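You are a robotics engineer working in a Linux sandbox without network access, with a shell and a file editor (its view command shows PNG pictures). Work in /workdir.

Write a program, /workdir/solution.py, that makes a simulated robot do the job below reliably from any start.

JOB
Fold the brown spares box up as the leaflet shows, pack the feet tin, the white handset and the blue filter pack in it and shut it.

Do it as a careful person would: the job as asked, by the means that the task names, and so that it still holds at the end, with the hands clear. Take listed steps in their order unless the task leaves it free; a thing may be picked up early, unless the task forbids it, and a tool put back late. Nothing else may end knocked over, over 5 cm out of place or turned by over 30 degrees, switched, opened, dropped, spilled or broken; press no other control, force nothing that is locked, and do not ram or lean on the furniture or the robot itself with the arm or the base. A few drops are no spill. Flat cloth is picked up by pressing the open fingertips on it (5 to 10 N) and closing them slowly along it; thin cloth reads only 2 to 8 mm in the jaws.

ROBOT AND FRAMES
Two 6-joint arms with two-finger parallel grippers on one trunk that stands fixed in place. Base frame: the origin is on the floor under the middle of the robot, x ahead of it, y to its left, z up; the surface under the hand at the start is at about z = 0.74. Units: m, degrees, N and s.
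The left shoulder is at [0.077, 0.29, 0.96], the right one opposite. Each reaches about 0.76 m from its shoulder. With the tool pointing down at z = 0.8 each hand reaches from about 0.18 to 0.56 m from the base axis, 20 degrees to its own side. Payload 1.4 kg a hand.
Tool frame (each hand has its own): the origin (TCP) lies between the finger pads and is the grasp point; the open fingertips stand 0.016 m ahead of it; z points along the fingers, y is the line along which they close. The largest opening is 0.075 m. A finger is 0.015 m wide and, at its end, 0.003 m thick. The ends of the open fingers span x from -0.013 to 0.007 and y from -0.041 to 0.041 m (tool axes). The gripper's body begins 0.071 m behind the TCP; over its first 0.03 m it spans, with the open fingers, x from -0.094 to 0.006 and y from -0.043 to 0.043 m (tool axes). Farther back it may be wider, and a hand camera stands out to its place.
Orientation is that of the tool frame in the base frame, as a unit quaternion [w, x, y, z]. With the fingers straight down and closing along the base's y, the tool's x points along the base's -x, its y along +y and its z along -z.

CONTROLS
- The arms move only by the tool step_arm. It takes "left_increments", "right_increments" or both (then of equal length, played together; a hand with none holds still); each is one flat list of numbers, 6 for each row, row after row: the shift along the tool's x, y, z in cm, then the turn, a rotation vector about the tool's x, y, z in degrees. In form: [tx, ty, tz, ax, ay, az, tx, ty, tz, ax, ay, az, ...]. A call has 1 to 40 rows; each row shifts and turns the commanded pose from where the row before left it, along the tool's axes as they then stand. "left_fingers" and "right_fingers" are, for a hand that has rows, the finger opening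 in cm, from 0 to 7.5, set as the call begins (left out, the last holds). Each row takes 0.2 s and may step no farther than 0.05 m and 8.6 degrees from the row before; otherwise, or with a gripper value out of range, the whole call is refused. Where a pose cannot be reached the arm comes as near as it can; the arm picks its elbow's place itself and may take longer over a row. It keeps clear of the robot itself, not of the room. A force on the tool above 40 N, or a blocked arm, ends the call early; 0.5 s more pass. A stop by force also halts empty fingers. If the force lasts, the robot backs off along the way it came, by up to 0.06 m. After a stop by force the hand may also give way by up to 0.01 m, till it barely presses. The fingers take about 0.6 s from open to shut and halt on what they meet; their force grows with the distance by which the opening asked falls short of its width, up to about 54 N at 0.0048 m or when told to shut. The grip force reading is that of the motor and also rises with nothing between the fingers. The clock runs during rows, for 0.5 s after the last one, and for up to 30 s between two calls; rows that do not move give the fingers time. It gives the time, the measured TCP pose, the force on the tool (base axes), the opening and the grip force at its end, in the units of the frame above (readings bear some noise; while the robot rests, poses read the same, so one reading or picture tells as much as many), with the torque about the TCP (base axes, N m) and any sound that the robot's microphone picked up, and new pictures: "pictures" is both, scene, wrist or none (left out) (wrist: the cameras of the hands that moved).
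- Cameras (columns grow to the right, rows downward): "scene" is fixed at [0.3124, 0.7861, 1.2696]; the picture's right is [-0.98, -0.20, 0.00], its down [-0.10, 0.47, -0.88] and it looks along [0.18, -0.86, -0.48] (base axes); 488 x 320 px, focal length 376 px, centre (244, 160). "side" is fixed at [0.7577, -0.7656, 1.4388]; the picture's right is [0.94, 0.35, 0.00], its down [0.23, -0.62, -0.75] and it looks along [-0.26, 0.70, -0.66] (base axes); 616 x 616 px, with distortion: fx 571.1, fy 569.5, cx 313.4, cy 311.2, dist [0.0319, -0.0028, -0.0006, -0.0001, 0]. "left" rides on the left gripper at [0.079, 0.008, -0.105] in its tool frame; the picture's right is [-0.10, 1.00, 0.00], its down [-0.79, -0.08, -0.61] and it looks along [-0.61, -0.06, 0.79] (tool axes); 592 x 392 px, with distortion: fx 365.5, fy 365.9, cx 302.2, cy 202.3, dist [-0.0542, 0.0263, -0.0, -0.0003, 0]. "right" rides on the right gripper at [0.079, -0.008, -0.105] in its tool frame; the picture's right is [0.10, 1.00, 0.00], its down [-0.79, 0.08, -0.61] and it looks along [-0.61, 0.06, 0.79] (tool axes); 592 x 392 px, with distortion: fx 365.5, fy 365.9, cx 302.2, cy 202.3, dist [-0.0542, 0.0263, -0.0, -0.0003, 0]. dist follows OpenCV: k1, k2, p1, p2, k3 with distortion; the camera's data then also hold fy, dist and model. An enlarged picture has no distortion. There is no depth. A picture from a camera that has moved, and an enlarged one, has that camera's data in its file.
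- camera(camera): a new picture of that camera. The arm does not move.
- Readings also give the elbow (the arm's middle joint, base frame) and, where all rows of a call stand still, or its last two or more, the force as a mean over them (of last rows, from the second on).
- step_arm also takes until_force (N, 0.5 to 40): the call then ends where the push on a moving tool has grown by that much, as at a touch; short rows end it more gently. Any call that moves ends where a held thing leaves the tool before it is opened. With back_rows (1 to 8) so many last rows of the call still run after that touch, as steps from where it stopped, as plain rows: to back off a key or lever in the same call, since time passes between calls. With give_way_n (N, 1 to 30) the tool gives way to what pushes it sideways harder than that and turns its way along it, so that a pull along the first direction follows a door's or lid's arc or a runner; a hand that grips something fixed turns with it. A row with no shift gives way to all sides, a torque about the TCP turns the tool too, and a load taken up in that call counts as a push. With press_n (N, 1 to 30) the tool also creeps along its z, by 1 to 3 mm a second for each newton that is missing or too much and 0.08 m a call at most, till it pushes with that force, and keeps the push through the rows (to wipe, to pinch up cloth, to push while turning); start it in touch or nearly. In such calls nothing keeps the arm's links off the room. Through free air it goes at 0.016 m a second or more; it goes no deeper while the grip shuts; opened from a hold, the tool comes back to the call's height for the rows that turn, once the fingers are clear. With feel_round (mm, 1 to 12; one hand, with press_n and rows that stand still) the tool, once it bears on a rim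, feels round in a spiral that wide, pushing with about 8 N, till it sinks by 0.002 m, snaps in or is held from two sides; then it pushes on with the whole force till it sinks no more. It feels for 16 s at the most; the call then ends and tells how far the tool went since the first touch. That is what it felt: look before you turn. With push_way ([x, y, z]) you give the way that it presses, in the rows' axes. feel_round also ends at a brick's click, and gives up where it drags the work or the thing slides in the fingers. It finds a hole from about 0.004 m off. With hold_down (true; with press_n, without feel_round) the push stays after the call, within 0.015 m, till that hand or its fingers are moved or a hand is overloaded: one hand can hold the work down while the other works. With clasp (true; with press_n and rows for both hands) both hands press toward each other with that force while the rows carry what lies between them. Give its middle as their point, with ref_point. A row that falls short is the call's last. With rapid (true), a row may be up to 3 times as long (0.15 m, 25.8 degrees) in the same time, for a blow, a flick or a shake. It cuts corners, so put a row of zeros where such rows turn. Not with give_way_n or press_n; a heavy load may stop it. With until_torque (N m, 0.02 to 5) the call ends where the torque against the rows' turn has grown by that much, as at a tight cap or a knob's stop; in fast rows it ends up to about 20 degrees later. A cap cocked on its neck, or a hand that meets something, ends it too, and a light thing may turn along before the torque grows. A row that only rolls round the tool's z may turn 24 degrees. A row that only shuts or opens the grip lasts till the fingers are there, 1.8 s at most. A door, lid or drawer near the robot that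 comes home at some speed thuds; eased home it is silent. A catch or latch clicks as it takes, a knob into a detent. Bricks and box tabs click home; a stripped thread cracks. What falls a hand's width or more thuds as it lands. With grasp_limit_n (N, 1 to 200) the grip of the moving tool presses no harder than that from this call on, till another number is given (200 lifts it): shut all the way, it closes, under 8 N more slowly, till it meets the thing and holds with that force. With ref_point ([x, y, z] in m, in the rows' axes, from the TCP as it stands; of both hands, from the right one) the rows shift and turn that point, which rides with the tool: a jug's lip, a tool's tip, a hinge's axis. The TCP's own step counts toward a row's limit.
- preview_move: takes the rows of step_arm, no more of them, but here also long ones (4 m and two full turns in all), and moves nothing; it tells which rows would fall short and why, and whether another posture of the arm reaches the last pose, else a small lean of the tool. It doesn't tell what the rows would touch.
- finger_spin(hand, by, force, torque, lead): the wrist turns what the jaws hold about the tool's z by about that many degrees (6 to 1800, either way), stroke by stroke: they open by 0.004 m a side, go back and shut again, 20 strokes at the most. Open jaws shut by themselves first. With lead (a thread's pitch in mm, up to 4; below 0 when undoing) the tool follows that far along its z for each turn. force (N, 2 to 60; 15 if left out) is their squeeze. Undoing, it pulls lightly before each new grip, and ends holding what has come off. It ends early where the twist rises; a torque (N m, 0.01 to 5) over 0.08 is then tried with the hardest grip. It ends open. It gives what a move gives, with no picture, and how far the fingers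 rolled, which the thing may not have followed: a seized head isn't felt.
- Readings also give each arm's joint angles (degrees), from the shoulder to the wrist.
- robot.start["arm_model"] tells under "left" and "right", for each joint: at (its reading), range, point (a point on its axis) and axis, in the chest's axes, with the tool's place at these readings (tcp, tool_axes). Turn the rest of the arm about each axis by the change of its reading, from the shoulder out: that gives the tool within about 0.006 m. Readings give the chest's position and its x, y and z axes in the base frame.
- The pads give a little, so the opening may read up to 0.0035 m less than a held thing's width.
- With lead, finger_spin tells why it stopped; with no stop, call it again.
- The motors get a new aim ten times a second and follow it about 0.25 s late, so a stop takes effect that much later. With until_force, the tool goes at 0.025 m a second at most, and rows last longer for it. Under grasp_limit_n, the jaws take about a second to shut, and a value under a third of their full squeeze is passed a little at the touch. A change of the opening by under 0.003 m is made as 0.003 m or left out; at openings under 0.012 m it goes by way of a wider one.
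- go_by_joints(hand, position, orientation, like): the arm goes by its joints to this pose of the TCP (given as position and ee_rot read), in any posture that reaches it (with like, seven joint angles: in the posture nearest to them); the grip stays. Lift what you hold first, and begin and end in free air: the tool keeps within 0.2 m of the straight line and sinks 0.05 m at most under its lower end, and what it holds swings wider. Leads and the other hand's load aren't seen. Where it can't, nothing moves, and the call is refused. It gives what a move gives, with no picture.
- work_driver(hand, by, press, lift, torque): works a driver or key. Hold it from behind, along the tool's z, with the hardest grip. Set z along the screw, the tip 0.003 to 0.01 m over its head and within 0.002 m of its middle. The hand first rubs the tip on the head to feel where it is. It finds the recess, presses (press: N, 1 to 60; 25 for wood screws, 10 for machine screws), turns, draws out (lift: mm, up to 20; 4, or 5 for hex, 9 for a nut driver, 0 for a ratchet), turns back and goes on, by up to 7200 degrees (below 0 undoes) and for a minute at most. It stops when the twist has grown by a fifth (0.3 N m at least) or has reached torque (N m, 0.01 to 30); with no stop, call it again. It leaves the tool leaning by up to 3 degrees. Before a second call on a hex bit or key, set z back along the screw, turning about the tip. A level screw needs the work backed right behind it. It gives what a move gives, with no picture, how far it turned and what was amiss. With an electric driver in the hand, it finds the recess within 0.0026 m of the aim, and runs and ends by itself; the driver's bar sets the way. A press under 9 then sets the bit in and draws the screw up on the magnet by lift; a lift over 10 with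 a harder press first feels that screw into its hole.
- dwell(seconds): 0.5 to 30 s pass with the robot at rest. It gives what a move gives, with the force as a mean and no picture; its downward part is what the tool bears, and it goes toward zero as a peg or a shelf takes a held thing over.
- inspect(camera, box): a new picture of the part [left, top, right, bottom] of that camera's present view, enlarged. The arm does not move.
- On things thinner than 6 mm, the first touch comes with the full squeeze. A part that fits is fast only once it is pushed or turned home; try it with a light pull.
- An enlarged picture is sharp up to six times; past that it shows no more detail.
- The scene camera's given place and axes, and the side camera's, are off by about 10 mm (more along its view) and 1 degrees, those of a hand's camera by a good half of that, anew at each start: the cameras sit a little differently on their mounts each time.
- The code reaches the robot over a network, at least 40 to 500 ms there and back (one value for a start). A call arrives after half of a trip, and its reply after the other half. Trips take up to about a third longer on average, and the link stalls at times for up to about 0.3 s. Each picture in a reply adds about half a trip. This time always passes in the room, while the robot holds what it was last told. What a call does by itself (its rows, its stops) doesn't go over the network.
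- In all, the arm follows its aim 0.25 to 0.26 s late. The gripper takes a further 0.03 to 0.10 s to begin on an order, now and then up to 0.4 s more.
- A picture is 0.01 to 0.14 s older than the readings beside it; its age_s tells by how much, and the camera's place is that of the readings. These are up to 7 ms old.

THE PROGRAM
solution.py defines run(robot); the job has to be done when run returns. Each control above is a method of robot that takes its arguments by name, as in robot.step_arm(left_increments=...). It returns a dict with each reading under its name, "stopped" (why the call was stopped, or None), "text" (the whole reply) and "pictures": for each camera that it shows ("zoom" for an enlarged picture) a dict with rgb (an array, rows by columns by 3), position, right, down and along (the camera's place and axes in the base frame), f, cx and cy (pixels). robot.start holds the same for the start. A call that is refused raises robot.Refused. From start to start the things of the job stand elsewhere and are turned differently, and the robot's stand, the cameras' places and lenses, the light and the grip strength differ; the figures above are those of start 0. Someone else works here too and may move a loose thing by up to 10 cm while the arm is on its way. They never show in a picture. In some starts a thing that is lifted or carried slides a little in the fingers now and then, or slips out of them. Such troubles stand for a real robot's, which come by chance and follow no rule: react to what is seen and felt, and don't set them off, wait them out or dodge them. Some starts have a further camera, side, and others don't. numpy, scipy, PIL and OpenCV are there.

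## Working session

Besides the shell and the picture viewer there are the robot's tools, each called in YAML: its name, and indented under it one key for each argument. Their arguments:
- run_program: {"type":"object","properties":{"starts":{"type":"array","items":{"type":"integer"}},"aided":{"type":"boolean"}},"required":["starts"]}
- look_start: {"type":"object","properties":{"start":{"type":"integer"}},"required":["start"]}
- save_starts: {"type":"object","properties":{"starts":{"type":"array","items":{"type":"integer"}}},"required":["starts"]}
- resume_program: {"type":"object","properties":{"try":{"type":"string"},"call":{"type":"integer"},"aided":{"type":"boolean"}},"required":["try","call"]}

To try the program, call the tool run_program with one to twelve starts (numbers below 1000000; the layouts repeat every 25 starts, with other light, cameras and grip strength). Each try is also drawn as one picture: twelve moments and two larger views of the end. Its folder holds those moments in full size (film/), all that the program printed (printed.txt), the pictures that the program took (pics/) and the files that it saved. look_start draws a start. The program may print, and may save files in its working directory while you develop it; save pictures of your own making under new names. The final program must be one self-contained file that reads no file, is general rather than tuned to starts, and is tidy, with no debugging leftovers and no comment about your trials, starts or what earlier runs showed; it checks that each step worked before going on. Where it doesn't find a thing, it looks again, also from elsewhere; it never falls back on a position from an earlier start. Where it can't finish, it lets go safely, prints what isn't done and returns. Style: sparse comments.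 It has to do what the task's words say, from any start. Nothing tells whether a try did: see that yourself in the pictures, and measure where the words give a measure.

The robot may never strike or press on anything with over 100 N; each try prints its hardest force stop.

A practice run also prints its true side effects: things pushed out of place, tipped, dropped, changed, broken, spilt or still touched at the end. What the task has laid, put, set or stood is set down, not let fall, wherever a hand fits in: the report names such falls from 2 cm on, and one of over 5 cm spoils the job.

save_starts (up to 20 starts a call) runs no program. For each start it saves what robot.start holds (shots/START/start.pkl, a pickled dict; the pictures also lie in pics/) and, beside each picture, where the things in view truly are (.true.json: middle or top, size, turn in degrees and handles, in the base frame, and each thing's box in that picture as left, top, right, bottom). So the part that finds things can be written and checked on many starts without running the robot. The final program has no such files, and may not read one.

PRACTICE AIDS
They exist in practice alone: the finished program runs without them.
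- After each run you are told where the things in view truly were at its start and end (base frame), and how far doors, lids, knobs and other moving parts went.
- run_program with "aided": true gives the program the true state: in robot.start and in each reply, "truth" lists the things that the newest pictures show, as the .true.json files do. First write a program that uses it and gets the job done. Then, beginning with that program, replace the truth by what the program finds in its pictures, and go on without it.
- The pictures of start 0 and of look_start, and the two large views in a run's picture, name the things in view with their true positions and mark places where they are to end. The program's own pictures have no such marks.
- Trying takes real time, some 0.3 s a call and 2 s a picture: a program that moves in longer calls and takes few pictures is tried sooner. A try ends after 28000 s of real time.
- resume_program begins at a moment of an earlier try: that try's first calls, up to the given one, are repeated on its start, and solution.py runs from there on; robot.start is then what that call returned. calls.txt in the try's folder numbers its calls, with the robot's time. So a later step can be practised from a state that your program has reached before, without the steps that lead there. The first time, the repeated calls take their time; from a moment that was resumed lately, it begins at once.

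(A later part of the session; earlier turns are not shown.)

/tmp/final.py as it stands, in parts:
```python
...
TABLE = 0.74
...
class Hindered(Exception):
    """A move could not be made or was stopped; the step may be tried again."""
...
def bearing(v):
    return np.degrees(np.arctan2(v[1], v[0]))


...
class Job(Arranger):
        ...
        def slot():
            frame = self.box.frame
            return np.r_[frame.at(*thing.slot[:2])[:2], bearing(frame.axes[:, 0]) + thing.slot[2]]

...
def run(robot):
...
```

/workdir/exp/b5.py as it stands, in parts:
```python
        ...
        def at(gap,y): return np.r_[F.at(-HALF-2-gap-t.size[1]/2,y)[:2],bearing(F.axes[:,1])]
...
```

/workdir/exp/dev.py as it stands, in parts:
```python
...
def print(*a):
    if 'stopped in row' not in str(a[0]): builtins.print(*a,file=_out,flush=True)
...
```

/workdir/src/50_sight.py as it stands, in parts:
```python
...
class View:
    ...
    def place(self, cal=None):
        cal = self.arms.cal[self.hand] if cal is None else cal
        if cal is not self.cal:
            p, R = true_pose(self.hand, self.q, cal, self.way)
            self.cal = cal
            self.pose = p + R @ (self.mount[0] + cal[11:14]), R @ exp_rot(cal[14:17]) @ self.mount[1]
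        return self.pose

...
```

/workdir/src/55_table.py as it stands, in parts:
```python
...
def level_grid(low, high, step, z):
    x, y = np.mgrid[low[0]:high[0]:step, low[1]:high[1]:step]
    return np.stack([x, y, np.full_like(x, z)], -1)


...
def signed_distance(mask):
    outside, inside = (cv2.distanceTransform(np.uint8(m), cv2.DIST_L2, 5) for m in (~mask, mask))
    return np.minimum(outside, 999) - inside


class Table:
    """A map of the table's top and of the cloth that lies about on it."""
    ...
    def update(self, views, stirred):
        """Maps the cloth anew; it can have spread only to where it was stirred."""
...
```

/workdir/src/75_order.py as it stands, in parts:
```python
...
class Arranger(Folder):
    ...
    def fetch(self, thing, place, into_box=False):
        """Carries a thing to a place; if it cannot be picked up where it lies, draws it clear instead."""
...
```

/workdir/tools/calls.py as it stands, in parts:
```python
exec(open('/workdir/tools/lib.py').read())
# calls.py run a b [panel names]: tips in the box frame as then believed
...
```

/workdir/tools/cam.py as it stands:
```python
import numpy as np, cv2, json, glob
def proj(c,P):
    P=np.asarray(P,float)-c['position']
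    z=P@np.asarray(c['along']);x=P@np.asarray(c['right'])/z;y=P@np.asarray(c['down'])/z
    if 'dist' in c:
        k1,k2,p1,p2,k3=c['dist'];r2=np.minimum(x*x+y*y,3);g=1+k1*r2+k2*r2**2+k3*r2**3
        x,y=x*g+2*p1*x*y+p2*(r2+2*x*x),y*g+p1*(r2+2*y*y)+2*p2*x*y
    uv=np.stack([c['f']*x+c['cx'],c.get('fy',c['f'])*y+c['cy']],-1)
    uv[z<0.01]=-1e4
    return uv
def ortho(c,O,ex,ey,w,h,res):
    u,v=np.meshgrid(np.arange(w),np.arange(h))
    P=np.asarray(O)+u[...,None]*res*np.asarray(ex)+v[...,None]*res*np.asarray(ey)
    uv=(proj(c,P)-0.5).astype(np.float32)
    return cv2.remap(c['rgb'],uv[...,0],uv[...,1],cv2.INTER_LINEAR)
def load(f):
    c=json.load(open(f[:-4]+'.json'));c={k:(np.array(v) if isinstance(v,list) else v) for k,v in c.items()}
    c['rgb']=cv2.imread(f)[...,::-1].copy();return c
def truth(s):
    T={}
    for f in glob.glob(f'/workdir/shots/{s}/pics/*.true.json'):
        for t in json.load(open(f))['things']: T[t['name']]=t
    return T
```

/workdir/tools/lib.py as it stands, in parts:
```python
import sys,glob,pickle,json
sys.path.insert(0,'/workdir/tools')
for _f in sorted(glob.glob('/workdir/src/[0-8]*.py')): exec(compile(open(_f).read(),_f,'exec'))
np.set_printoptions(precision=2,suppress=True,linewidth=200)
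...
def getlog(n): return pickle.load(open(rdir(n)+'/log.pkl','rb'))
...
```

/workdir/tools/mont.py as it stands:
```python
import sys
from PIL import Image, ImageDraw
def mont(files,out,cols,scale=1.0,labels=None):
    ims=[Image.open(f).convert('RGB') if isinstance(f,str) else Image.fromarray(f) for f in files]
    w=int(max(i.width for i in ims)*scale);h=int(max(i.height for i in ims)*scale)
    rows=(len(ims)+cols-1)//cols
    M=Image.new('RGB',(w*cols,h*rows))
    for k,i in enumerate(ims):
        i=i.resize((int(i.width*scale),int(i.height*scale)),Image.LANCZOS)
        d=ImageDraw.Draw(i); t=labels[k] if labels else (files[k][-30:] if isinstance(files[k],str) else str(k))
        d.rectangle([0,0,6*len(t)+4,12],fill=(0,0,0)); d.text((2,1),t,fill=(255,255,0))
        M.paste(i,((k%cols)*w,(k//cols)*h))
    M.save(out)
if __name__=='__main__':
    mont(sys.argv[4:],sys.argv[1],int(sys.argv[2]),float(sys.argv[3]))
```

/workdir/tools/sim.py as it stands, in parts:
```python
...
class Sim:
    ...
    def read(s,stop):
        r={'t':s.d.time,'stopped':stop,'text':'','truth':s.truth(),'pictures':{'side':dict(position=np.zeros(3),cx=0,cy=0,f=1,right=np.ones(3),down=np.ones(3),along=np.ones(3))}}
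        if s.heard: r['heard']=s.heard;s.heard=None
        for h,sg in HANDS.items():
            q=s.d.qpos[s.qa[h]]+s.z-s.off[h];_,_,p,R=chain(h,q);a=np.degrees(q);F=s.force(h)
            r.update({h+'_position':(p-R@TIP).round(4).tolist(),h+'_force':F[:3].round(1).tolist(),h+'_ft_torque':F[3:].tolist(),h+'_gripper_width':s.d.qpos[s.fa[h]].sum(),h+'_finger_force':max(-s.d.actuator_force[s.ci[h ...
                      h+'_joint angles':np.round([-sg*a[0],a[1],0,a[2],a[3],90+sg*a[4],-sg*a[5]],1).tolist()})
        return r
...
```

```bash
cd /workdir; grep -n "carry\|fetch\|draw" runs/067_start85/out.txt runs/067_start110/out.txt | cut -c1-170; cat > /tmp/t4.py <<'EOF'
import sys,glob
SRC=sys.argv[1]
exec(open('/workdir/tools/lib.py').read().replace('/workdir/src/','/workdir/'+SRC+'/'))
import zlib,time
seen=set()
for f in sorted(glob.glob('/workdir/runs/06*/marks.pkl'))[::-1]:
  M=pickle.load(open(f,'rb'));run=f.split('/')[-2].replace('_start','.');lay=int(run.split('.')[1])%25
  if 'creased' not in M or lay in seen: continue
  m=pickle.loads(zlib.decompress(M['creased']))
  if 'table' not in m: continue
  seen.add(lay);log=getlog(run)
  class R:
    start=log[0][2];Refused=KeyError
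    def step_arm(s,**k): return dict(s.start,stopped=None)
    def go_by_joints(s,**k): return s.start
  J=Job(R());J.arms.cal=m['arms']['cal'];J.box.__dict__.update(m['box'])
  t=J.table=Table.__new__(Table);t.points=level_grid(t.LOW,t.HIGH,t.CELL,TABLE);t.edge,top,t.cloth=m['table'];t.inland=t.CELL*signed_distance(~top);t.update([],False)
  for th,p in zip(J.things,m['things']): th.place=p
  print(run,end=' ');F=J.box.frame
  def stroke(tr,press):
    for h,f in tr.items(): print('draw%d%s'%(press,(1000*(f(1)[0]-f(0)[0])).round()[:2].astype(int).tolist()),end=' ')
  J.stroke=stroke
  def vf(p): raise Hindered('pick')
  J.views_from=vf
  for th in J.things:
    if th.place is None: continue
    print('| %s %.0f,%.0f'%(th.name.split()[-1][:4],*1000*th.place[:2]),end=' ')
    for k in range(3):
      try: p0=th.place.copy();J.fetch(th,np.r_[F.at(*th.slot[:2])[:2], bearing(F.axes[:, 0]) + th.slot[2]],True);th.place=p0+(th.place-p0)/.7
      except Hindered as e:
        print(str(e)[:14],end=' ')
        if str(e)=='pick': break
    th.place=None
  print(flush=True)
EOF
(OMP_NUM_THREADS=1 python3 /tmp/t4.py old/src_068 > /tmp/o1.txt 2>&1 &  OMP_NUM_THREADS=1 python3 /tmp/t4.py src > /tmp/o2.txt 2>&1; wait); paste -d'\n' /tmp/o1.txt /tmp/o2.txt | uniq | cut -c1-200
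```

```text
runs/067_start85/out.txt:59:834 fetch > at=399,-109,89.3  tin=427,-137,0 
runs/067_start85/out.txt:60:853 fetch > at=399,-109,89.4  hand=395,-69,-180 
runs/067_start85/out.txt:61:871 fetch >   pack=356,-130,90 
runs/067_start110/out.txt:51:722 fetch > at=403,-92,92.3  tin=431,-116,0 
runs/067_start110/out.txt:52:741 fetch > at=404,-92,92.3  hand=400,-51,-177 
runs/067_start110/out.txt:53:759 fetch > at=403,-92,92.3  pack=362,-114,93 
067.95 | tin 253,311 pick | hand 419,341 pick | pack 625,-354 pick 
067.85 | tin 221,354 the hands have pick | hand 416,318 pick | pack 632,-334 pick 
066.77 | tin 514,335 pick | hand 594,318 pick | pack 679,-518 draw3[-156, 144] pick 
066.77 | tin 514,335 pick | hand 594,318 pick | pack 679,-518 draw3[-156, 156] pick 
066.69 | tin 381,433 pick | hand 518,433 pick | pack 648,-272 pick 
063.40 | tin 396,388 pick | hand 515,376 pick | pack 636,-350 pick 
063.25 | tin 470,343 pick | hand 652,61 draw3[-132, 192] pick | pack 676,-428 draw3[-156, 84] pick 
063.25 | tin 470,343 pick | hand 652,61 draw3[-132, 204] pick | pack 676,-428 draw3[-156, 96] pick 
063.122 | tin 348,432 pick | hand 535,378 pick | pack 534,-269 pick 
061.49 | tin 322,354 pick | hand 477,383 pick | pack 734,-351 draw3[-204, 36] pick 
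061.49 | tin 322,354 pick | hand 477,383 pick | pack 734,-351 draw3[-204, 72] pick 
061.46 | tin 337,509 pick | hand 498,495 pick | pack 740,-217 draw3[-216, 60] pick 
061.43 | tin 360,333 pick | hand 507,290 pick | pack 617,-293 pick 
061.42 | tin 303,364 pick | hand 488,364 pick | pack 716,-306 draw3[-192, 0] pick 
061.39 | tin 349,440 pick | hand 591,385 pick | pack 662,-332 pick 
061.34 | tin 580,350 pick | hand 647,116 draw3[-120, 144] pick | pack 734,-385 draw3[-192, 144] pick 
061.34 | tin 580,350 pick | hand 647,116 draw3[-120, 168] pick | pack 734,-385 draw3[-180, 132] pick 
061.33 | tin 404,324 pick | hand 568,385 pick | pack 683,-326 pick 
061.32 | tin 432,-580 pick | hand 550,364 pick | pack 731,-319 draw3[-204, 24] pick 
061.32 | tin 432,-580 pick | hand 550,364 pick | pack 731,-319 draw3[-204, 48] pick 
061.31 | tin 403,360 pick | hand 613,254 pick | pack 738,-310 draw3[-216, 0] pick 
061.31 | tin 403,360 pick | hand 613,254 pick | pack 738,-310 draw3[-216, 12] pick 
061.29 | tin 417,462 pick | hand 556,350 pick | pack 556,-244 pick 
061.26 | tin 385,371 pick | hand 440,453 pick | pack 592,-313 pick 
060.41 | tin 442,458 pick | hand 696,183 draw3[-168, 72] pick | pack 680,-160 draw3[-108, -48] pick 
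060.38 | tin 358,394 pick | hand 534,428 pick | pack 601,-232 pick 
060.23 | tin 479,378 pick | hand 440,440 pick | pack 722,-294 draw3[-168, 48] pick 
060.23 | tin 479,378 pick | hand 440,440 pick | pack 722,-294 draw3[-156, 48] pick 
060.11 | hand 414,328 pick | pack 692,-302 draw3[-168, 0] pick 
060.11 | hand 414,328 pick | pack 692,-302 draw3[-168, 12] pick 
```

run_program:
  starts: [128,153,134,126,131]
  aided: true

```text
start 128: the program ran to its end; ended at 594 s after 256 calls; force stops 0; side effects: none; picture: runs/069_start128/film.png
truly, at the start (base frame, m): brown spares box middle [0.32, 0.081, 0.741], turned -176.0 degrees; feet tin middle [0.461, 0.286, 0.752], turned 37.0 degrees; brown spares box inside top [0.321, 0.079, 0.743], turned -176.0 degrees; white handset middle [0.391, 0.383, 0.748], turned 98.0 degrees; blue filter pack middle [0.6, -0.431, 0.75], turned 82.0 degrees; brown spares box lid middle [0.336, -0.132, 0.741], turned to -0.0 degrees (shut 90.0, open 0.0); brown spares box back wall middle [0.328, -0.028, 0.741], turned to -0.0 degrees (shut 90.0, open 0.0); brown spares box right lid wing middle [0.237, -0.142, 0.741], turned to 0.0 degrees (shut 90.0, open 0.0); brown spares box right back ear middle [0.22, -0.035, 0.741], turned to 0.0 degrees (shut 90.0, open 0.0); brown spares box left lid wing middle [0.435, -0.128, 0.741], turned to 0.0 degrees (shut 90.0, open 0.0); brown spares box left back ear middle [0.437, -0.02, 0.741], turned to 0.0 degrees (shut 90.0, open 0.0); brown spares box lid flap middle [0.343, -0.231, 0.741], turned to 0.0 degrees (shut 90.0, open 0.0); brown spares box inner wall middle [0.309, 0.241, 0.741], turned to 0.0 degrees (shut 90.0, open 0.0); brown spares box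 wall top middle [0.311, 0.216, 0.741], turned to 0.0 degrees (shut 90.0, open 0.0); brown spares box front wall middle [0.313, 0.19, 0.741], turned to -0.0 degrees (shut 90.0, open 0.0); brown spares box left front ear middle [0.421, 0.2, 0.741], turned to -0.0 degrees (shut 90.0, open 0.0)
truly, at the end (base frame, m): brown spares box middle [0.378, 0.06, 0.742], turned -179.0 degrees; feet tin middle [0.461, 0.286, 0.752], turned 37.0 degrees; brown spares box inside top [0.378, 0.058, 0.743], turned -179.0 degrees; white handset middle [0.391, 0.383, 0.748], turned 98.0 degrees; blue filter pack middle [0.6, -0.431, 0.75], turned 82.0 degrees; brown spares box lid flap middle [0.383, -0.253, 0.742], turned to 0.0 degrees (shut 90.0, open 0.0); brown spares box inner wall middle [0.376, 0.22, 0.742], turned to -0.0 degrees (shut 90.0, open 0.0); brown spares box right front ear middle [0.275, 0.165, 0.765], turned to -34.1 degrees (shut 90.0, open 0.0); brown spares box wall top middle [0.376, 0.195, 0.742], turned to -0.0 degrees (shut 90.0, open 0.0); brown spares box front wall middle [0.376, 0.169, 0.742], turned to 0.0 degrees (shut 90.0, open 0.0); brown spares box lid middle [0.381, -0.154, 0.741], turned to 0.0 degrees (shut 90.0, open 0.0); brown spares box left front ear middle [0.468, 0.173, 0.764], turned to -5.7 degrees (shut 90.0, open 0.0); brown spares box right lid wing middle [0.282, -0.158, 0.742], turned to 0.1 degrees (shut 90.0, open 0.0); folded orange t-shirt middle [0.333, -0.458, 0.771], turned -89.0 degrees; folded orange t-shirt middle [0.331, -0.455, 0.75], turned -91.0 degrees; brown spares box left lid wing middle [0.481, -0.155, 0.742], turned to 0.7 degrees (shut 90.0, open 0.0)
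truly, parts that move: brown spares box lid turns from 90 (shut) to 0 (open) degrees: -0 at the start, -0.1 to 0.2 on the way, 0 at the end; brown spares box back wall turns from 90 (shut) to 0 (open) degrees: -0 at the start, -0.2 to 2.2 on the way, -0 at the end; brown spares box right lid wing turns from 90 (shut) to 0 (open) degrees: 0 at the start, 0 to 0.1 on the way, 0.1 at the end; brown spares box right back ear turns from 90 (shut) to 0 (open) degrees: 0 at the start, -60.6 to 0.1 on the way, -34.3 at the end; brown spares box left lid wing turns from 90 (shut) to 0 (open) degrees: 0 at the start, 0 to 0.7 on the way, 0.7 at the end; brown spares box left back ear turns from 90 (shut) to 0 (open) degrees: 0 at the start, -19.2 to 0.1 on the way, -6 at the end; brown spares box lid flap turns from 90 (shut) to 0 (open) degrees: 0 at the start, 0 to 0 on the way, 0 at the end; brown spares box inner wall turns from 90 (shut) to 0 (open) degrees: 0 at the start, 0 to 0 on the way, -0 at the end

start 153: the program ran to its end; ended at 479 s after 240 calls; force stops 0; side effects: none; picture: runs/069_start153/film.png
truly, at the start (base frame, m): brown spares box middle [0.321, 0.081, 0.741], turned -176.0 degrees; feet tin middle [0.461, 0.286, 0.752], turned 37.0 degrees; brown spares box inside top [0.321, 0.079, 0.743], turned -176.0 degrees; white handset middle [0.391, 0.383, 0.748], turned 98.0 degrees; blue filter pack middle [0.599, -0.431, 0.75], turned 82.0 degrees; brown spares box front wall middle [0.313, 0.19, 0.741], turned to -0.0 degrees (shut 90.0, open 0.0); brown spares box wall top middle [0.311, 0.216, 0.741], turned to 0.0 degrees (shut 90.0, open 0.0); brown spares box inner wall middle [0.309, 0.241, 0.741], turned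 to 0.0 degrees (shut 90.0, open 0.0); brown spares box left front ear middle [0.421, 0.2, 0.741], turned to -0.0 degrees (shut 90.0, open 0.0); brown spares box right back ear middle [0.22, -0.035, 0.741], turned to 0.0 degrees (shut 90.0, open 0.0); brown spares box back wall middle [0.328, -0.028, 0.741], turned to -0.0 degrees (shut 90.0, open 0.0); brown spares box right lid wing middle [0.237, -0.142, 0.741], turned to 0.0 degrees (shut 90.0, open 0.0); brown spares box left side middle [0.429, 0.089, 0.741], turned to 0.0 degrees (shut 90.0, open 0.0); brown spares box right front ear middle [0.204, 0.185, 0.741], turned to -0.0 degrees (shut 90.0, open 0.0); brown spares box lid middle [0.336, -0.132, 0.741], turned to -0.0 degrees (shut 90.0, open 0.0); brown spares box right side middle [0.212, 0.073, 0.741], turned to 0.0 degrees (shut 90.0, open 0.0)
truly, at the end (base frame, m): brown spares box middle [0.379, 0.062, 0.742], turned -178.0 degrees; feet tin middle [0.461, 0.286, 0.752], turned 37.0 degrees; brown spares box inside top [0.379, 0.061, 0.743], turned -178.0 degrees; white handset middle [0.391, 0.383, 0.748], turned 98.0 degrees; blue filter pack middle [0.599, -0.431, 0.75], turned 82.0 degrees; brown spares box lid flap middle [0.387, -0.25, 0.742], turned to 0.0 degrees (shut 90.0, open 0.0); brown spares box inner wall middle [0.375, 0.223, 0.742], turned to -0.0 degrees (shut 90.0, open 0.0); brown spares box right front ear middle [0.278, 0.169, 0.764], turned to -24.1 degrees (shut 90.0, open 0.0); brown spares box wall top middle [0.375, 0.198, 0.742], turned to -0.0 degrees (shut 90.0, open 0.0); brown spares box front wall middle [0.376, 0.172, 0.742], turned to 0.0 degrees (shut 90.0, open 0.0); brown spares box lid middle [0.385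, -0.151, 0.741], turned to 0.0 degrees (shut 90.0, open 0.0); brown spares box right lid wing middle [0.285, -0.156, 0.742], turned to 0.0 degrees (shut 90.0, open 0.0); brown spares box left front ear middle [0.47, 0.176, 0.764], turned to -12.1 degrees (shut 90.0, open 0.0); folded orange t-shirt middle [0.333, -0.458, 0.771], turned -89.0 degrees; folded orange t-shirt middle [0.331, -0.455, 0.75], turned -91.0 degrees; brown spares box left lid wing middle [0.484, -0.151, 0.742], turned to 0.5 degrees (shut 90.0, open 0.0)
truly, parts that move: brown spares box front wall turns from 90 (shut) to 0 (open) degrees: -0 at the start, -0 to 0.6 on the way, 0 at the end; brown spares box wall top turns from 90 (shut) to 0 (open) degrees: 0 at the start, 0 to 0 on the way, -0 at the end; brown spares box inner wall turns from 90 (shut) to 0 (open) degrees: 0 at the start, 0 to 0 on the way, -0 at the end; brown spares box left front ear turns from 90 (shut) to 0 (open) degrees: -0 at the start, -30 to 0.1 on the way, -12.1 at the end; brown spares box right back ear turns from 90 (shut) to 0 (open) degrees: 0 at the start, -47.5 to 0.1 on the way, -24.3 at the end; brown spares box back wall turns from 90 (shut) to 0 (open) degrees: -0 at the start, -0 to 2 on the way, -0 at the end; brown spares box right lid wing turns from 90 (shut) to 0 (open) degrees: 0 at the start, 0 to 0 on the way, 0 at the end; brown spares box left side turns from 90 (shut) to 0 (open) degrees: 0 at the start, 0 to 149.5 on the way, 87.2 at the end

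start 134: the program ran to its end; ended at 831 s after 352 calls; force stops 0; side effects: none; picture: runs/069_start134/film.png
truly, at the start (base frame, m): brown spares box middle [0.468, 0.132, 0.741], turned -169.0 degrees; feet tin middle [0.587, 0.355, 0.752], turned 19.0 degrees; brown spares box inside top [0.468, 0.13, 0.743], turned -169.0 degrees; white handset middle [0.657, 0.123, 0.748], turned -179.0 degrees; blue filter pack middle [0.747, -0.378, 0.75], turned 108.0 degrees; brown spares box right front ear middle [0.34, 0.221, 0.741], turned to -0.0 degrees (shut 90.0, open 0.0); brown spares box front wall middle [0.447, 0.239, 0.741], turned to -0.0 degrees (shut 90.0, open 0.0); brown spares box wall top middle [0.442, 0.265, 0.741], turned to 0.0 degrees (shut 90.0, open 0.0); brown spares box inner wall middle [0.438, 0.29, 0.741], turned to 0.0 degrees (shut 90.0, open 0.0); brown spares box right side middle [0.361, 0.111, 0.741], turned to 0.0 degrees (shut 90.0, open 0.0); brown spares box left front ear middle [0.554, 0.262, 0.741], turned to -0.0 degrees (shut 90.0, open 0.0); brown spares box right back ear middle [0.381, 0.005, 0.741], turned to 0.0 degrees (shut 90.0, open 0.0); brown spares box left side middle [0.575, 0.152, 0.741], turned to 0.0 degrees (shut 90.0, open 0.0); brown spares box right lid wing middle [0.411, -0.099, 0.741], turned to 0.0 degrees (shut 90.0, open 0.0); brown spares box back wall middle [0.488, 0.025, 0.741], turned to -0.0 degrees (shut 90.0, open 0.0); brown spares box left back ear middle [0.595, 0.046, 0.741], turned to 0.0 degrees (shut 90.0, open 0.0)
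truly, at the end (base frame, m): brown spares box middle [0.405, 0.098, 0.742], turned -177.0 degrees; feet tin middle [0.589, 0.353, 0.752], turned 69.0 degrees; brown spares box inside top [0.405, 0.096, 0.743], turned -177.0 degrees; white handset middle [0.559, 0.223, 0.748], turned 175.0 degrees; blue filter pack middle [0.747, -0.378, 0.75], turned 108.0 degrees; brown spares box left front ear middle [0.49, 0.214, 0.764], turned to -3.0 degrees (shut 90.0, open 0.0); brown spares box inner wall middle [0.397, 0.259, 0.742], turned to -0.0 degrees (shut 90.0, open 0.0); brown spares box wall top middle [0.398, 0.233, 0.742], turned to -0.0 degrees (shut 90.0, open 0.0); folded orange t-shirt middle [0.483, -0.408, 0.771], turned -89.0 degrees; brown spares box front wall middle [0.399, 0.207, 0.742], turned to 0.1 degrees (shut 90.0, open 0.0); folded orange t-shirt middle [0.481, -0.405, 0.75], turned -91.0 degrees; brown spares box lid flap middle [0.42, -0.214, 0.742], turned to 0.0 degrees (shut 90.0, open 0.0); brown spares box left side middle [0.494, 0.102, 0.764], turned to 82.8 degrees (shut 90.0, open 0.0); brown spares box right front ear middle [0.29, 0.205, 0.742], turned to -0.0 degrees (shut 90.0, open 0.0); brown spares box right lid wing middle [0.316, -0.123, 0.742], turned to 0.0 degrees (shut 90.0, open 0.0); leaflet middle [0.83, 0.249, 0.873], turned -90.0 degrees
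truly, parts that move: brown spares box right front ear turns from 90 (shut) to 0 (open) degrees: -0 at the start, -0 to -0 on the way, -0 at the end; brown spares box front wall turns from 90 (shut) to 0 (open) degrees: -0 at the start, -0 to 0.4 on the way, 0.1 at the end; brown spares box wall top turns from 90 (shut) to 0 (open) degrees: 0 at the start, 0 to 0 on the way, -0 at the end; brown spares box inner wall turns from 90 (shut) to 0 (open) degrees: 0 at the start, 0 to 0 on the way, -0 at the end; brown spares box right side turns from 90 (shut) to 0 (open) degrees: 0 at the start, 0 to 0 on the way, 0 at the end; brown spares box left front ear turns from 90 (shut) to 0 (open) degrees: -0 at the start, -18.1 to -0 on the way, -3 at the end; brown spares box right back ear turns from 90 (shut) to 0 (open) degrees: 0 at the start, 0 to 0 on the way, 0 at the end; brown spares box left side turns from 90 (shut) to 0 (open) degrees: 0 at the start, 0 to 145 on the way, 82.8 at the end

start 126: the program ran to its end; ended at 656 s after 278 calls; force stops 0; side effects: none; picture: runs/069_start126/film.png
truly, at the start (base frame, m): brown spares box middle [0.443, 0.077, 0.741], turned 173.0 degrees; feet tin middle [0.393, 0.348, 0.752], turned 29.0 degrees; brown spares box inside top [0.442, 0.076, 0.743], turned 173.0 degrees; white handset middle [0.448, 0.454, 0.748], turned 94.0 degrees; blue filter pack middle [0.602, -0.309, 0.75], turned -2.0 degrees; brown spares box right lid wing middle [0.318, -0.126, 0.741], turned to 0.0 degrees (shut 90.0, open 0.0); brown spares box right front ear middle [0.348, 0.201, 0.741], turned to -0.0 degrees (shut 90.0, open 0.0); brown spares box right back ear middle [0.321, -0.018, 0.741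], turned to 0.0 degrees (shut 90.0, open 0.0); brown spares box lid middle [0.417, -0.134, 0.741], turned to -0.0 degrees (shut 90.0, open 0.0); brown spares box back wall middle [0.43, -0.031, 0.741], turned to -0.0 degrees (shut 90.0, open 0.0); brown spares box inner wall middle [0.462, 0.237, 0.741], turned to 0.0 degrees (shut 90.0, open 0.0); brown spares box wall top middle [0.459, 0.211, 0.741], turned to 0.0 degrees (shut 90.0, open 0.0); brown spares box front wall middle [0.456, 0.186, 0.741], turned to -0.0 degrees (shut 90.0, open 0.0); brown spares box right side middle [0.334, 0.09, 0.741], turned to 0.0 degrees (shut 90.0, open 0.0); brown spares box lid flap middle [0.405, -0.233, 0.741], turned to 0.0 degrees (shut 90.0, open 0.0); brown spares box left lid wing middle [0.515, -0.149, 0.741], turned to 0.0 degrees (shut 90.0, open 0.0)
truly, at the end (base frame, m): brown spares box middle [0.404, 0.106, 0.742], turned -179.0 degrees; feet tin middle [0.519, 0.183, 0.752], turned -130.0 degrees; brown spares box inside top [0.404, 0.104, 0.743], turned -179.0 degrees; white handset middle [0.448, 0.455, 0.748], turned 93.0 degrees; blue filter pack middle [0.602, -0.309, 0.75], turned -2.0 degrees; brown spares box inner wall middle [0.4, 0.266, 0.742], turned to -0.0 degrees (shut 90.0, open 0.0); brown spares box wall top middle [0.401, 0.241, 0.742], turned to -0.0 degrees (shut 90.0, open 0.0); brown spares box right front ear middle [0.293, 0.215, 0.742], turned to 0.0 degrees (shut 90.0, open 0.0); brown spares box front wall middle [0.402, 0.215, 0.742], turned to 0.0 degrees (shut 90.0, open 0.0); brown spares box right lid wing middle [0.309, -0.113, 0.742], turned to 0.0 degrees (shut 90.0, open 0.0); brown spares box left front ear middle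 [0.493, 0.219, 0.764], turned to -5.1 degrees (shut 90.0, open 0.0); brown spares box lid flap middle [0.411, -0.207, 0.742], turned to 0.0 degrees (shut 90.0, open 0.0); brown spares box lid middle [0.409, -0.107, 0.741], turned to 0.0 degrees (shut 90.0, open 0.0); folded orange t-shirt middle [0.433, -0.408, 0.771], turned -89.0 degrees; folded orange t-shirt middle [0.431, -0.405, 0.75], turned -91.0 degrees; brown spares box right back ear middle [0.298, -0.005, 0.742], turned to 0.2 degrees (shut 90.0, open 0.0)
truly, parts that move: brown spares box right lid wing turns from 90 (shut) to 0 (open) degrees: 0 at the start, 0 to 0 on the way, 0 at the end; brown spares box right front ear turns from 90 (shut) to 0 (open) degrees: -0 at the start, -0 to -0 on the way, 0 at the end; brown spares box right back ear turns from 90 (shut) to 0 (open) degrees: 0 at the start, 0 to 0.2 on the way, 0.2 at the end; brown spares box lid turns from 90 (shut) to 0 (open) degrees: -0 at the start, -0.1 to 0.1 on the way, 0 at the end; brown spares box back wall turns from 90 (shut) to 0 (open) degrees: -0 at the start, -0.1 to -0 on the way, -0 at the end; brown spares box inner wall turns from 90 (shut) to 0 (open) degrees: 0 at the start, 0 to 0 on the way, -0 at the end; brown spares box wall top turns from 90 (shut) to 0 (open) degrees: 0 at the start, 0 to 0 on the way, -0 at the end; brown spares box front wall turns from 90 (shut) to 0 (open) degrees: -0 at the start, -0 to 0.2 on the way, 0 at the end

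start 131: the program ran to its end; ended at 525 s after 239 calls; force stops 0; side effects: none; picture: runs/069_start131/film.png
truly, at the start (base frame, m): brown spares box middle [0.431, 0.081, 0.741], turned -167.0 degrees; feet tin middle [0.407, 0.351, 0.752], turned 27.0 degrees; brown spares box inside top [0.432, 0.079, 0.743], turned -167.0 degrees; white handset middle [0.618, 0.263, 0.748], turned -150.0 degrees; blue filter pack middle [0.748, -0.3, 0.75], turned 41.0 degrees; brown spares box right back ear middle [0.349, -0.049, 0.741], turned to 0.0 degrees (shut 90.0, open 0.0); brown spares box right side middle [0.325, 0.057, 0.741], turned to 0.0 degrees (shut 90.0, open 0.0); brown spares box right lid wing middle [0.381, -0.151, 0.741], turned to 0.0 degrees (shut 90.0, open 0.0); brown spares box right front ear middle [0.301, 0.167, 0.741], turned to -0.0 degrees (shut 90.0, open 0.0); brown spares box inner wall middle [0.397, 0.238, 0.741], turned to 0.0 degrees (shut 90.0, open 0.0); brown spares box wall top middle [0.402, 0.213, 0.741], turned to 0.0 degrees (shut 90.0, open 0.0); brown spares box back wall middle [0.455, -0.026, 0.741], turned to -0.0 degrees (shut 90.0, open 0.0); brown spares box front wall middle [0.408, 0.188, 0.741], turned to -0.0 degrees (shut 90.0, open 0.0); brown spares box lid middle [0.478, -0.127, 0.741], turned to -0.0 degrees (shut 90.0, open 0.0); brown spares box left front ear middle [0.514, 0.214, 0.741], turned to -0.0 degrees (shut 90.0, open 0.0); brown spares box lid flap middle [0.499, -0.224, 0.741], turned to 0.0 degrees (shut 90.0, open 0.0)
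truly, at the end (base frame, m): brown spares box middle [0.39, 0.112, 0.742], turned -175.0 degrees; feet tin middle [0.409, 0.347, 0.752], turned 68.0 degrees; brown spares box inside top [0.39, 0.11, 0.743], turned -175.0 degrees; white handset middle [0.621, 0.265, 0.748], turned -148.0 degrees; blue filter pack middle [0.748, -0.3, 0.75], turned 41.0 degrees; brown spares box inner wall middle [0.375, 0.272, 0.742], turned to -0.0 degrees (shut 90.0, open 0.0); brown spares box wall top middle [0.377, 0.246, 0.742], turned to -0.0 degrees (shut 90.0, open 0.0); brown spares box front wall middle [0.38, 0.221, 0.742], turned to 0.0 degrees (shut 90.0, open 0.0); brown spares box left front ear middle [0.47, 0.231, 0.764], turned to -3.3 degrees (shut 90.0, open 0.0); brown spares box right front ear middle [0.271, 0.213, 0.742], turned to 0.0 degrees (shut 90.0, open 0.0); folded orange t-shirt middle [0.433, -0.458, 0.771], turned -89.0 degrees; folded orange t-shirt middle [0.431, -0.455, 0.75], turned -91.0 degrees; brown spares box lid flap middle [0.419, -0.2, 0.742], turned to 0.0 degrees (shut 90.0, open 0.0); brown spares box left side middle [0.479, 0.12, 0.764], turned to 82.6 degrees (shut 90.0, open 0.0); brown spares box right side middle [0.281, 0.102, 0.742], turned to 0.0 degrees (shut 90.0, open 0.0); brown spares box right lid wing middle [0.311, -0.113, 0.742], turned to 0.0 degrees (shut 90.0, open 0.0)
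truly, parts that move: brown spares box right back ear turns from 90 (shut) to 0 (open) degrees: 0 at the start, 0 to 0.2 on the way, 0.2 at the end; brown spares box right side turns from 90 (shut) to 0 (open) degrees: 0 at the start, 0 to 0 on the way, 0 at the end; brown spares box right lid wing turns from 90 (shut) to 0 (open) degrees: 0 at the start, 0 to 0 on the way, 0 at the end; brown spares box right front ear turns from 90 (shut) to 0 (open) degrees: -0 at the start, -0 to -0 on the way, 0 at the end; brown spares box inner wall turns from 90 (shut) to 0 (open) degrees: 0 at the start, 0 to 0 on the way, -0 at the end; brown spares box wall top turns from 90 (shut) to 0 (open) degrees: 0 at the start, 0 to 0 on the way, -0 at the end; brown spares box back wall turns from 90 (shut) to 0 (open) degrees: -0 at the start, -0 to 0.1 on the way, -0 at the end; brown spares box front wall turns from 90 (shut) to 0 (open) degrees: -0 at the start, -0 to 0.1 on the way, 0 at the end
```

```bash
cd /workdir; cp old/solution_068.py solution.py; for s in 128 153; do echo "--- $s"; grep -v "^  [0-9]* pinch" runs/069_start$s/out.txt | cut -c1-230; done; for s in 134 126 131; do echo "--- $s"; grep -v "plan slide\|plan stages" runs/069_start$s/out.txt | cut -c1-200; done
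```

```text
--- 128
cal
found 329,76,-86.1 agree 0.99 320,81,-86.0 edge 0.184 tin=471,282,0 hand=400,379,-172 pack=608,-437,171
== survey 15 1min
{'left': array([-0.4,  0.6,  0.1, -1. ,  0. , -1. , -0.3,  0.1,  0.3,  0.2, -1.4,  0.1,  0.8, -0.3,  0.1,  0.1, -0.3, -0.2,  0.1]), 'right': array([ 0.1,  0.5,  0. , -0.3, -0.4, -0.6,  0.3, -0.1,  0.1,  0.3, -0.8,  0.2, -0.4, -0.2
  plan slide left y=-30 x=25 heading=0 lean=0 room=32
  plan slide right y=230 x=25 heading=0 lean=0 room=40
15 slide 374,68,-88.0 > at=371,64,-87.0   
  plan pinch left 90 y=-7 pitch=-2 room=20
24 raising > at=375,64,-87.2 sF=7   
  plan pinch left 90 y=-10 pitch=-2 room=20
41 raising > at=377,64,-87.4 sF=17   agree 0.76/4
  plan pinch left 90 y=-9 pitch=-1 room=20
64 raising > at=372,62,-87.2 sF=27   
  plan pinch left 90 y=-10 pitch=-2 room=20
81 raising > at=378,59,-88.5 sF=11   
  plan slide left y=-30 x=25 heading=0 lean=0 room=63
  plan slide right y=230 x=25 heading=0 lean=0 room=66
102 slide 370,68,-88.0 > at=369,69,-88.1   
  plan pinch left 90 y=0.66 pitch=-2 room=20
111 raising > at=368,68,-88.1 sF=29   
  plan pinch left 90 y=-0.024 pitch=-2 room=20
128 raising > at=370,68,-88.2 sF=62   
  plan slide left y=-30 x=25 heading=0 lean=0 room=48
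  plan slide right y=230 x=25 heading=0 lean=0 room=66
149 slide 390,60,-90.0 > at=391,54,-89.5   
  plan pinch left 90 y=-23 pitch=7 room=14
158 raising > at=390,54,-89.4 sN=13   
  plan pinch left 90 y=-12 pitch=7 room=14
176 raising > sN=30   
  plan pinch left 90 y=-17 pitch=7 room=14
193 raising > at=388,54,-89.3 sN=62   
  plan push_side hold_x=1 180 hold_lean_x=-1 0 65 hold_y=184 left -90 y=-25 lean=-5 pitch=7 room=25
213 setting > sF=86 eFf=-5 eFb=-6   
  plan push_side hold_x=0.53 180 hold_lean_x=-0.088 0 65 hold_y=192 left 90 y=-21 lean=-15 pitch=0.92 room=25
234 setting > at=387,54,-89.3 sN=91 eNf=-35 eNb=-36   
== sides 256 10min
end 21:36 21:46 256 cpu 34 at=387,55,-89.3 sN=92 eNf=-34 eNb=-34 sF=85 wF=1 eFf=-6 eFb=-6
--- 153
cal
found 330,75,-86.3 agree 0.99 321,81,-85.7 edge 0.184 tin=472,282,0 hand=401,378,-172 pack=606,-438,172
== survey 15 1min
{'left': array([-0.4,  0.7, -0.1, -1. , -0. , -0.9, -0.3,  0. ,  0.3,  0.2, -1.3,  1.2, -0.5, -1.3,  0.5,  0.5, -0. , -0.6,  0. ]), 'right': array([ 0.2,  0.3,  0.1, -0.3, -0.4, -0.7,  0.3, -0. ,  0.1,  0.3, -0.5,  0.7, -1. , -1.3
  plan slide left y=-30 x=25 heading=0 lean=0 room=32
  plan slide right y=230 x=25 heading=0 lean=0 room=40
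15 slide 374,68,-88.0 > at=370,65,-86.6   
  plan pinch left 90 y=-6 pitch=-2 room=21
24 raising > at=373,65,-86.8 sF=12   
  plan pinch left 90 y=-8 pitch=-2 room=21
41 raising > at=380,65,-89.3 sF=7   agree 0.87/8
  plan pinch left 90 y=-19 pitch=-2 room=21
raising a side: a pose is out of the left hand's reach
63 raising > at=379,66,-89.3   
  plan pinch left 90 y=-18 pitch=-2 room=20
raising a side: a pose is out of the left hand's reach
67 raising > at=380,65,-89.3   
  plan pinch left 90 y=-19 pitch=-2 room=21
71 raising > at=376,64,-89.1 sF=14   agree 0.86/8
  plan pinch left 90 y=-14 pitch=-2 room=20
93 raising > at=376,64,-90.4 sF=28   
  plan pinch left 90 y=-14 pitch=-2 room=21
110 raising > at=375,63,-90.2 sF=56   
  plan pinch left 90 y=-5 pitch=-0.25 room=5
130 raising > at=373,64,-90.2 sN=15   
  plan slide left y=-30 x=25 heading=0 lean=0 room=48
  plan slide right y=230 x=25 heading=0 lean=0 room=67
148 slide 390,60,-90.0 > at=393,57,-89.1   
  plan pinch left 90 y=-28 pitch=7 room=15
157 raising > at=391,57,-89.0 sN=29   
  plan pinch left 90 y=-12 pitch=7 room=14
174 raising > at=389,57,-88.8 sN=62   
  plan push_side hold_x=0.17 180 hold_lean_x=-1 0 65 hold_y=185 left -90 y=-27 lean=-5 pitch=8 room=25
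195 setting > at=389,56,-88.9 sF=89 eFf=-12 eFb=-14   
  plan push_side hold_x=-3 180 hold_lean_x=0.077 0 65 hold_y=192 left 90 y=-21 lean=-15 pitch=0.81 room=25
218 setting > at=388,57,-88.9 sN=88 eNf=-25 eNb=-1 !eNb=-24  
== sides 240 8min
end 21:36 21:44 240 cpu 37 at=388,56,-89.0 sN=89 eNf=-24 eNb=-24 sF=87 eFf=-12 eFb=-12
--- 134
found 457,127,-79.7 agree 0.98 468,132,-79.0 edge 0.307 tin=580,351,0 hand=647,115,-90 pack=734,-386,18
== survey 15 1min
15 slide 398,100,-90.0 > at=398,95,-89.0   
24 raising > at=399,95,-89.1 sF=16   
42 raising > at=398,94,-89.2 sF=32   
59 raising > at=399,94,-89.3 sF=61   
79 upright > at=399,94,-89.2 sF=83 eFf=-6 eFb=-5   
== side 101 4min
  plan carry left lean=40 tilt=6 0 0 along=0.31 180 room=-48
  plan draw heading=34 lean=39 rise=0.49 room=25
103 fetch >   hand=535,195,-92 
  plan carry left lean=3 tilt=-4 0 180 along=0.23 0 room=3
  plan draw heading=-22 lean=15 rise=0.41 room=25
114 fetch >   hand=552,223,-92 
  plan carry left lean=9 tilt=-3 0 0 along=-0.26 180 room=16
125 fetch >   hand=555,188,-90 
  plan draw heading=-24 lean=18 rise=0.5 room=25
142 draw > at=393,94,-87.7  hand=522,187,-90!501,186,-90 
166 hand=499,187,-90
GAP 2.040781294392136
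  plan carry left lean=40 tilt=6 0 0 along=0.27 180 room=-42
  plan draw heading=-0.29 lean=7 rise=0.31 room=20
166 fetch >   hand=537,238,-88 
  plan carry left lean=40 tilt=6 0 0 along=0.26 180 room=-42
  plan draw heading=1 lean=8 rise=0.45 room=25
177 fetch >   hand=537,218,-90 
  plan carry left lean=40 tilt=6 0 0 along=0.29 180 room=-42
  plan draw heading=-24 lean=13 rise=0.32 room=25
188 fetch >   hand=542,244,-92 
  plan carry left lean=40 tilt=6 0 0 along=0.29 180 room=-42
  plan draw heading=-11 lean=10 rise=0.45 room=25
199 fetch > at=392,94,-87.7  hand=540,221,-93 
  plan carry left lean=40 tilt=6 0 0 along=0.28 180 room=-42
  plan draw heading=-42 lean=15 rise=0.44 room=25
210 fetch > at=393,94,-87.7  hand=544,245,-94 
== white handset 221 8min
  plan carry left lean=15 tilt=-0.15 spin=24 turn=-1 along=0 0 room=26
carry: the place for the feet tin is out of reach
222 fetch > at=392,94,-87.7   
  plan carry left lean=18 tilt=-2 spin=45 turn=36 along=0 0 room=35
carry: the place for the feet tin is out of reach
244 fetch >    
  plan carry left lean=20 tilt=-4 spin=71 turn=74 along=0 0 room=40
carry: the place for the feet tin is out of reach
266 fetch >    
  plan draw heading=66 lean=24 rise=0.4 room=51
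288 fetch >   tin=519,380,0 
  plan draw heading=31 lean=4 rise=0.5 room=25
299 draw >   tin=511,246,0!551,302,39 hand=550,217,-96 
334 tin=550,302,0
GAP 1.0793544093593683
  plan carry left lean=19 tilt=0.5 spin=-92 turn=-64 along=0 0 room=25
334 fetch > at=393,94,-87.7  tin=583,348,0 
HOME
== feet tin 352 13min
end 21:36 21:48 352 cpu 57 at=393,94,-87.9 sF=83 eFf=-3 eFb=-5
--- 126
found 433,74,-97.2 agree 0.99 443,77,-97.0 edge 0.265 tin=385,347,0 hand=440,453,-177 pack=591,-312,88
== survey 15 1min
15 slide 398,100,-90.0 > at=402,104,-91.0   
24 raising > at=404,104,-91.2 sF=14   
41 raising > at=404,104,-91.1 sF=35 !sF=30  
61 raising > at=405,104,-91.2 sF=59   
80 upright > sF=85 eFf=-7 eFb=-7   
== side 101 4min
  plan carry left lean=1 tilt=0.18 0 0 along=-0.021 180 room=25
103 fetch >   hand=566,189,-92 
  plan draw heading=-10 lean=21 rise=0.49 room=26
120 draw > at=398,104,-89.6  hand=532,191,-92!509,194,-92 
144 hand=508,194,-93
GAP 0.7462143951868261
  plan carry left lean=-9 tilt=-1 0 0 along=-0.12 180 room=-17
  plan draw heading=-91 lean=0 rise=0.5 room=24
144 fetch > at=398,103,-89.7  hand=550,221,-93 
  plan carry left lean=3 tilt=-2 0 0 along=-0.068 180 room=15
155 fetch > at=398,104,-89.7  hand=440,454,-177 
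HOME
== white handset 172 6min
  plan carry left lean=-0.02 tilt=-0.014 spin=-100 turn=-180 along=0 0 room=26
173 fetch >   tin=563,196,0 
  plan draw heading=-31 lean=21 rise=0.42 room=25
190 draw > at=395,103,-89.0  tin=530,195,0!510,180,-130 
214 tin=510,181,0
GAP 0.2584223624589342
  plan carry left lean=1 tilt=0.16 spin=-1 turn=-46 along=0 0 room=20
back: the feet tin is not under the hand
214 fetch >    
  plan carry left lean=2 tilt=-0.13 spin=-0.92 turn=-7 along=0 0 room=21
back: the feet tin is not under the hand
234 fetch >    
FAILED finding the feet tin
end 21:36 21:46 278 cpu 45 at=394,103,-89.0 sF=84 eFf=-5 eFb=-8
--- 131
found 423,75,-78.0 agree 0.99 431,81,-77.4 edge 0.265 tin=401,346,0 hand=612,255,-62 pack=736,-309,132
== survey 15 1min
15 slide 398,100,-90.0 > at=392,107,-87.3   
24 raising > at=394,107,-87.5 sF=14   
41 raising > at=392,106,-87.6 sF=27   
58 raising > at=394,106,-87.8 sF=56   
78 upright > at=393,107,-87.8 sF=83 eFf=-6 eFb=-5   
== side 98 4min
  plan carry left lean=26 tilt=3 0 0 along=-0.61 0 room=25
carry: the white handset is no longer between the fingers
100 fetch >   hand=603,199,-62 
  plan carry left lean=26 tilt=1 0 0 along=-0.03 0 room=25
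111 fetch > at=393,107,-87.7  hand=546,205,-88 
  plan draw heading=-9 lean=15 rise=0.5 room=27
128 draw > at=387,107,-86.3  hand=514,203,-88!492,205,-89 
152 hand=491,204,-88
GAP 1.6803177585824274
  plan carry left lean=19 tilt=0.63 0 0 along=0.71 0 room=-17
  plan draw heading=0.76 lean=4 rise=0.47 room=21
152 fetch > at=387,106,-86.4  hand=534,256,-88 
  plan carry left lean=27 tilt=-1 0 0 along=-0.29 0 room=17
163 fetch > at=387,107,-86.3  hand=613,254,-60 
HOME
== white handset 180 7min
  plan carry left lean=0 tilt=0 spin=0 turn=0 along=0 0 room=28
181 fetch > at=387,107,-86.4  tin=547,208,-86 
  plan draw heading=-8 lean=17 rise=0.5 room=26
198 draw > at=383,105,-85.5  tin=513,206,0!494,196,-55 
222 tin=492,195,0
GAP 0.38659751079205457
  plan carry left lean=-4 tilt=-0.88 spin=2 turn=123 along=0 0 room=22
222 fetch > at=381,106,-85.1  tin=402,346,0 
HOME
== feet tin 239 9min
end 21:36 21:44 239 cpu 43 at=382,106,-85.4 sF=83 eFf=-3 eFb=-6
```

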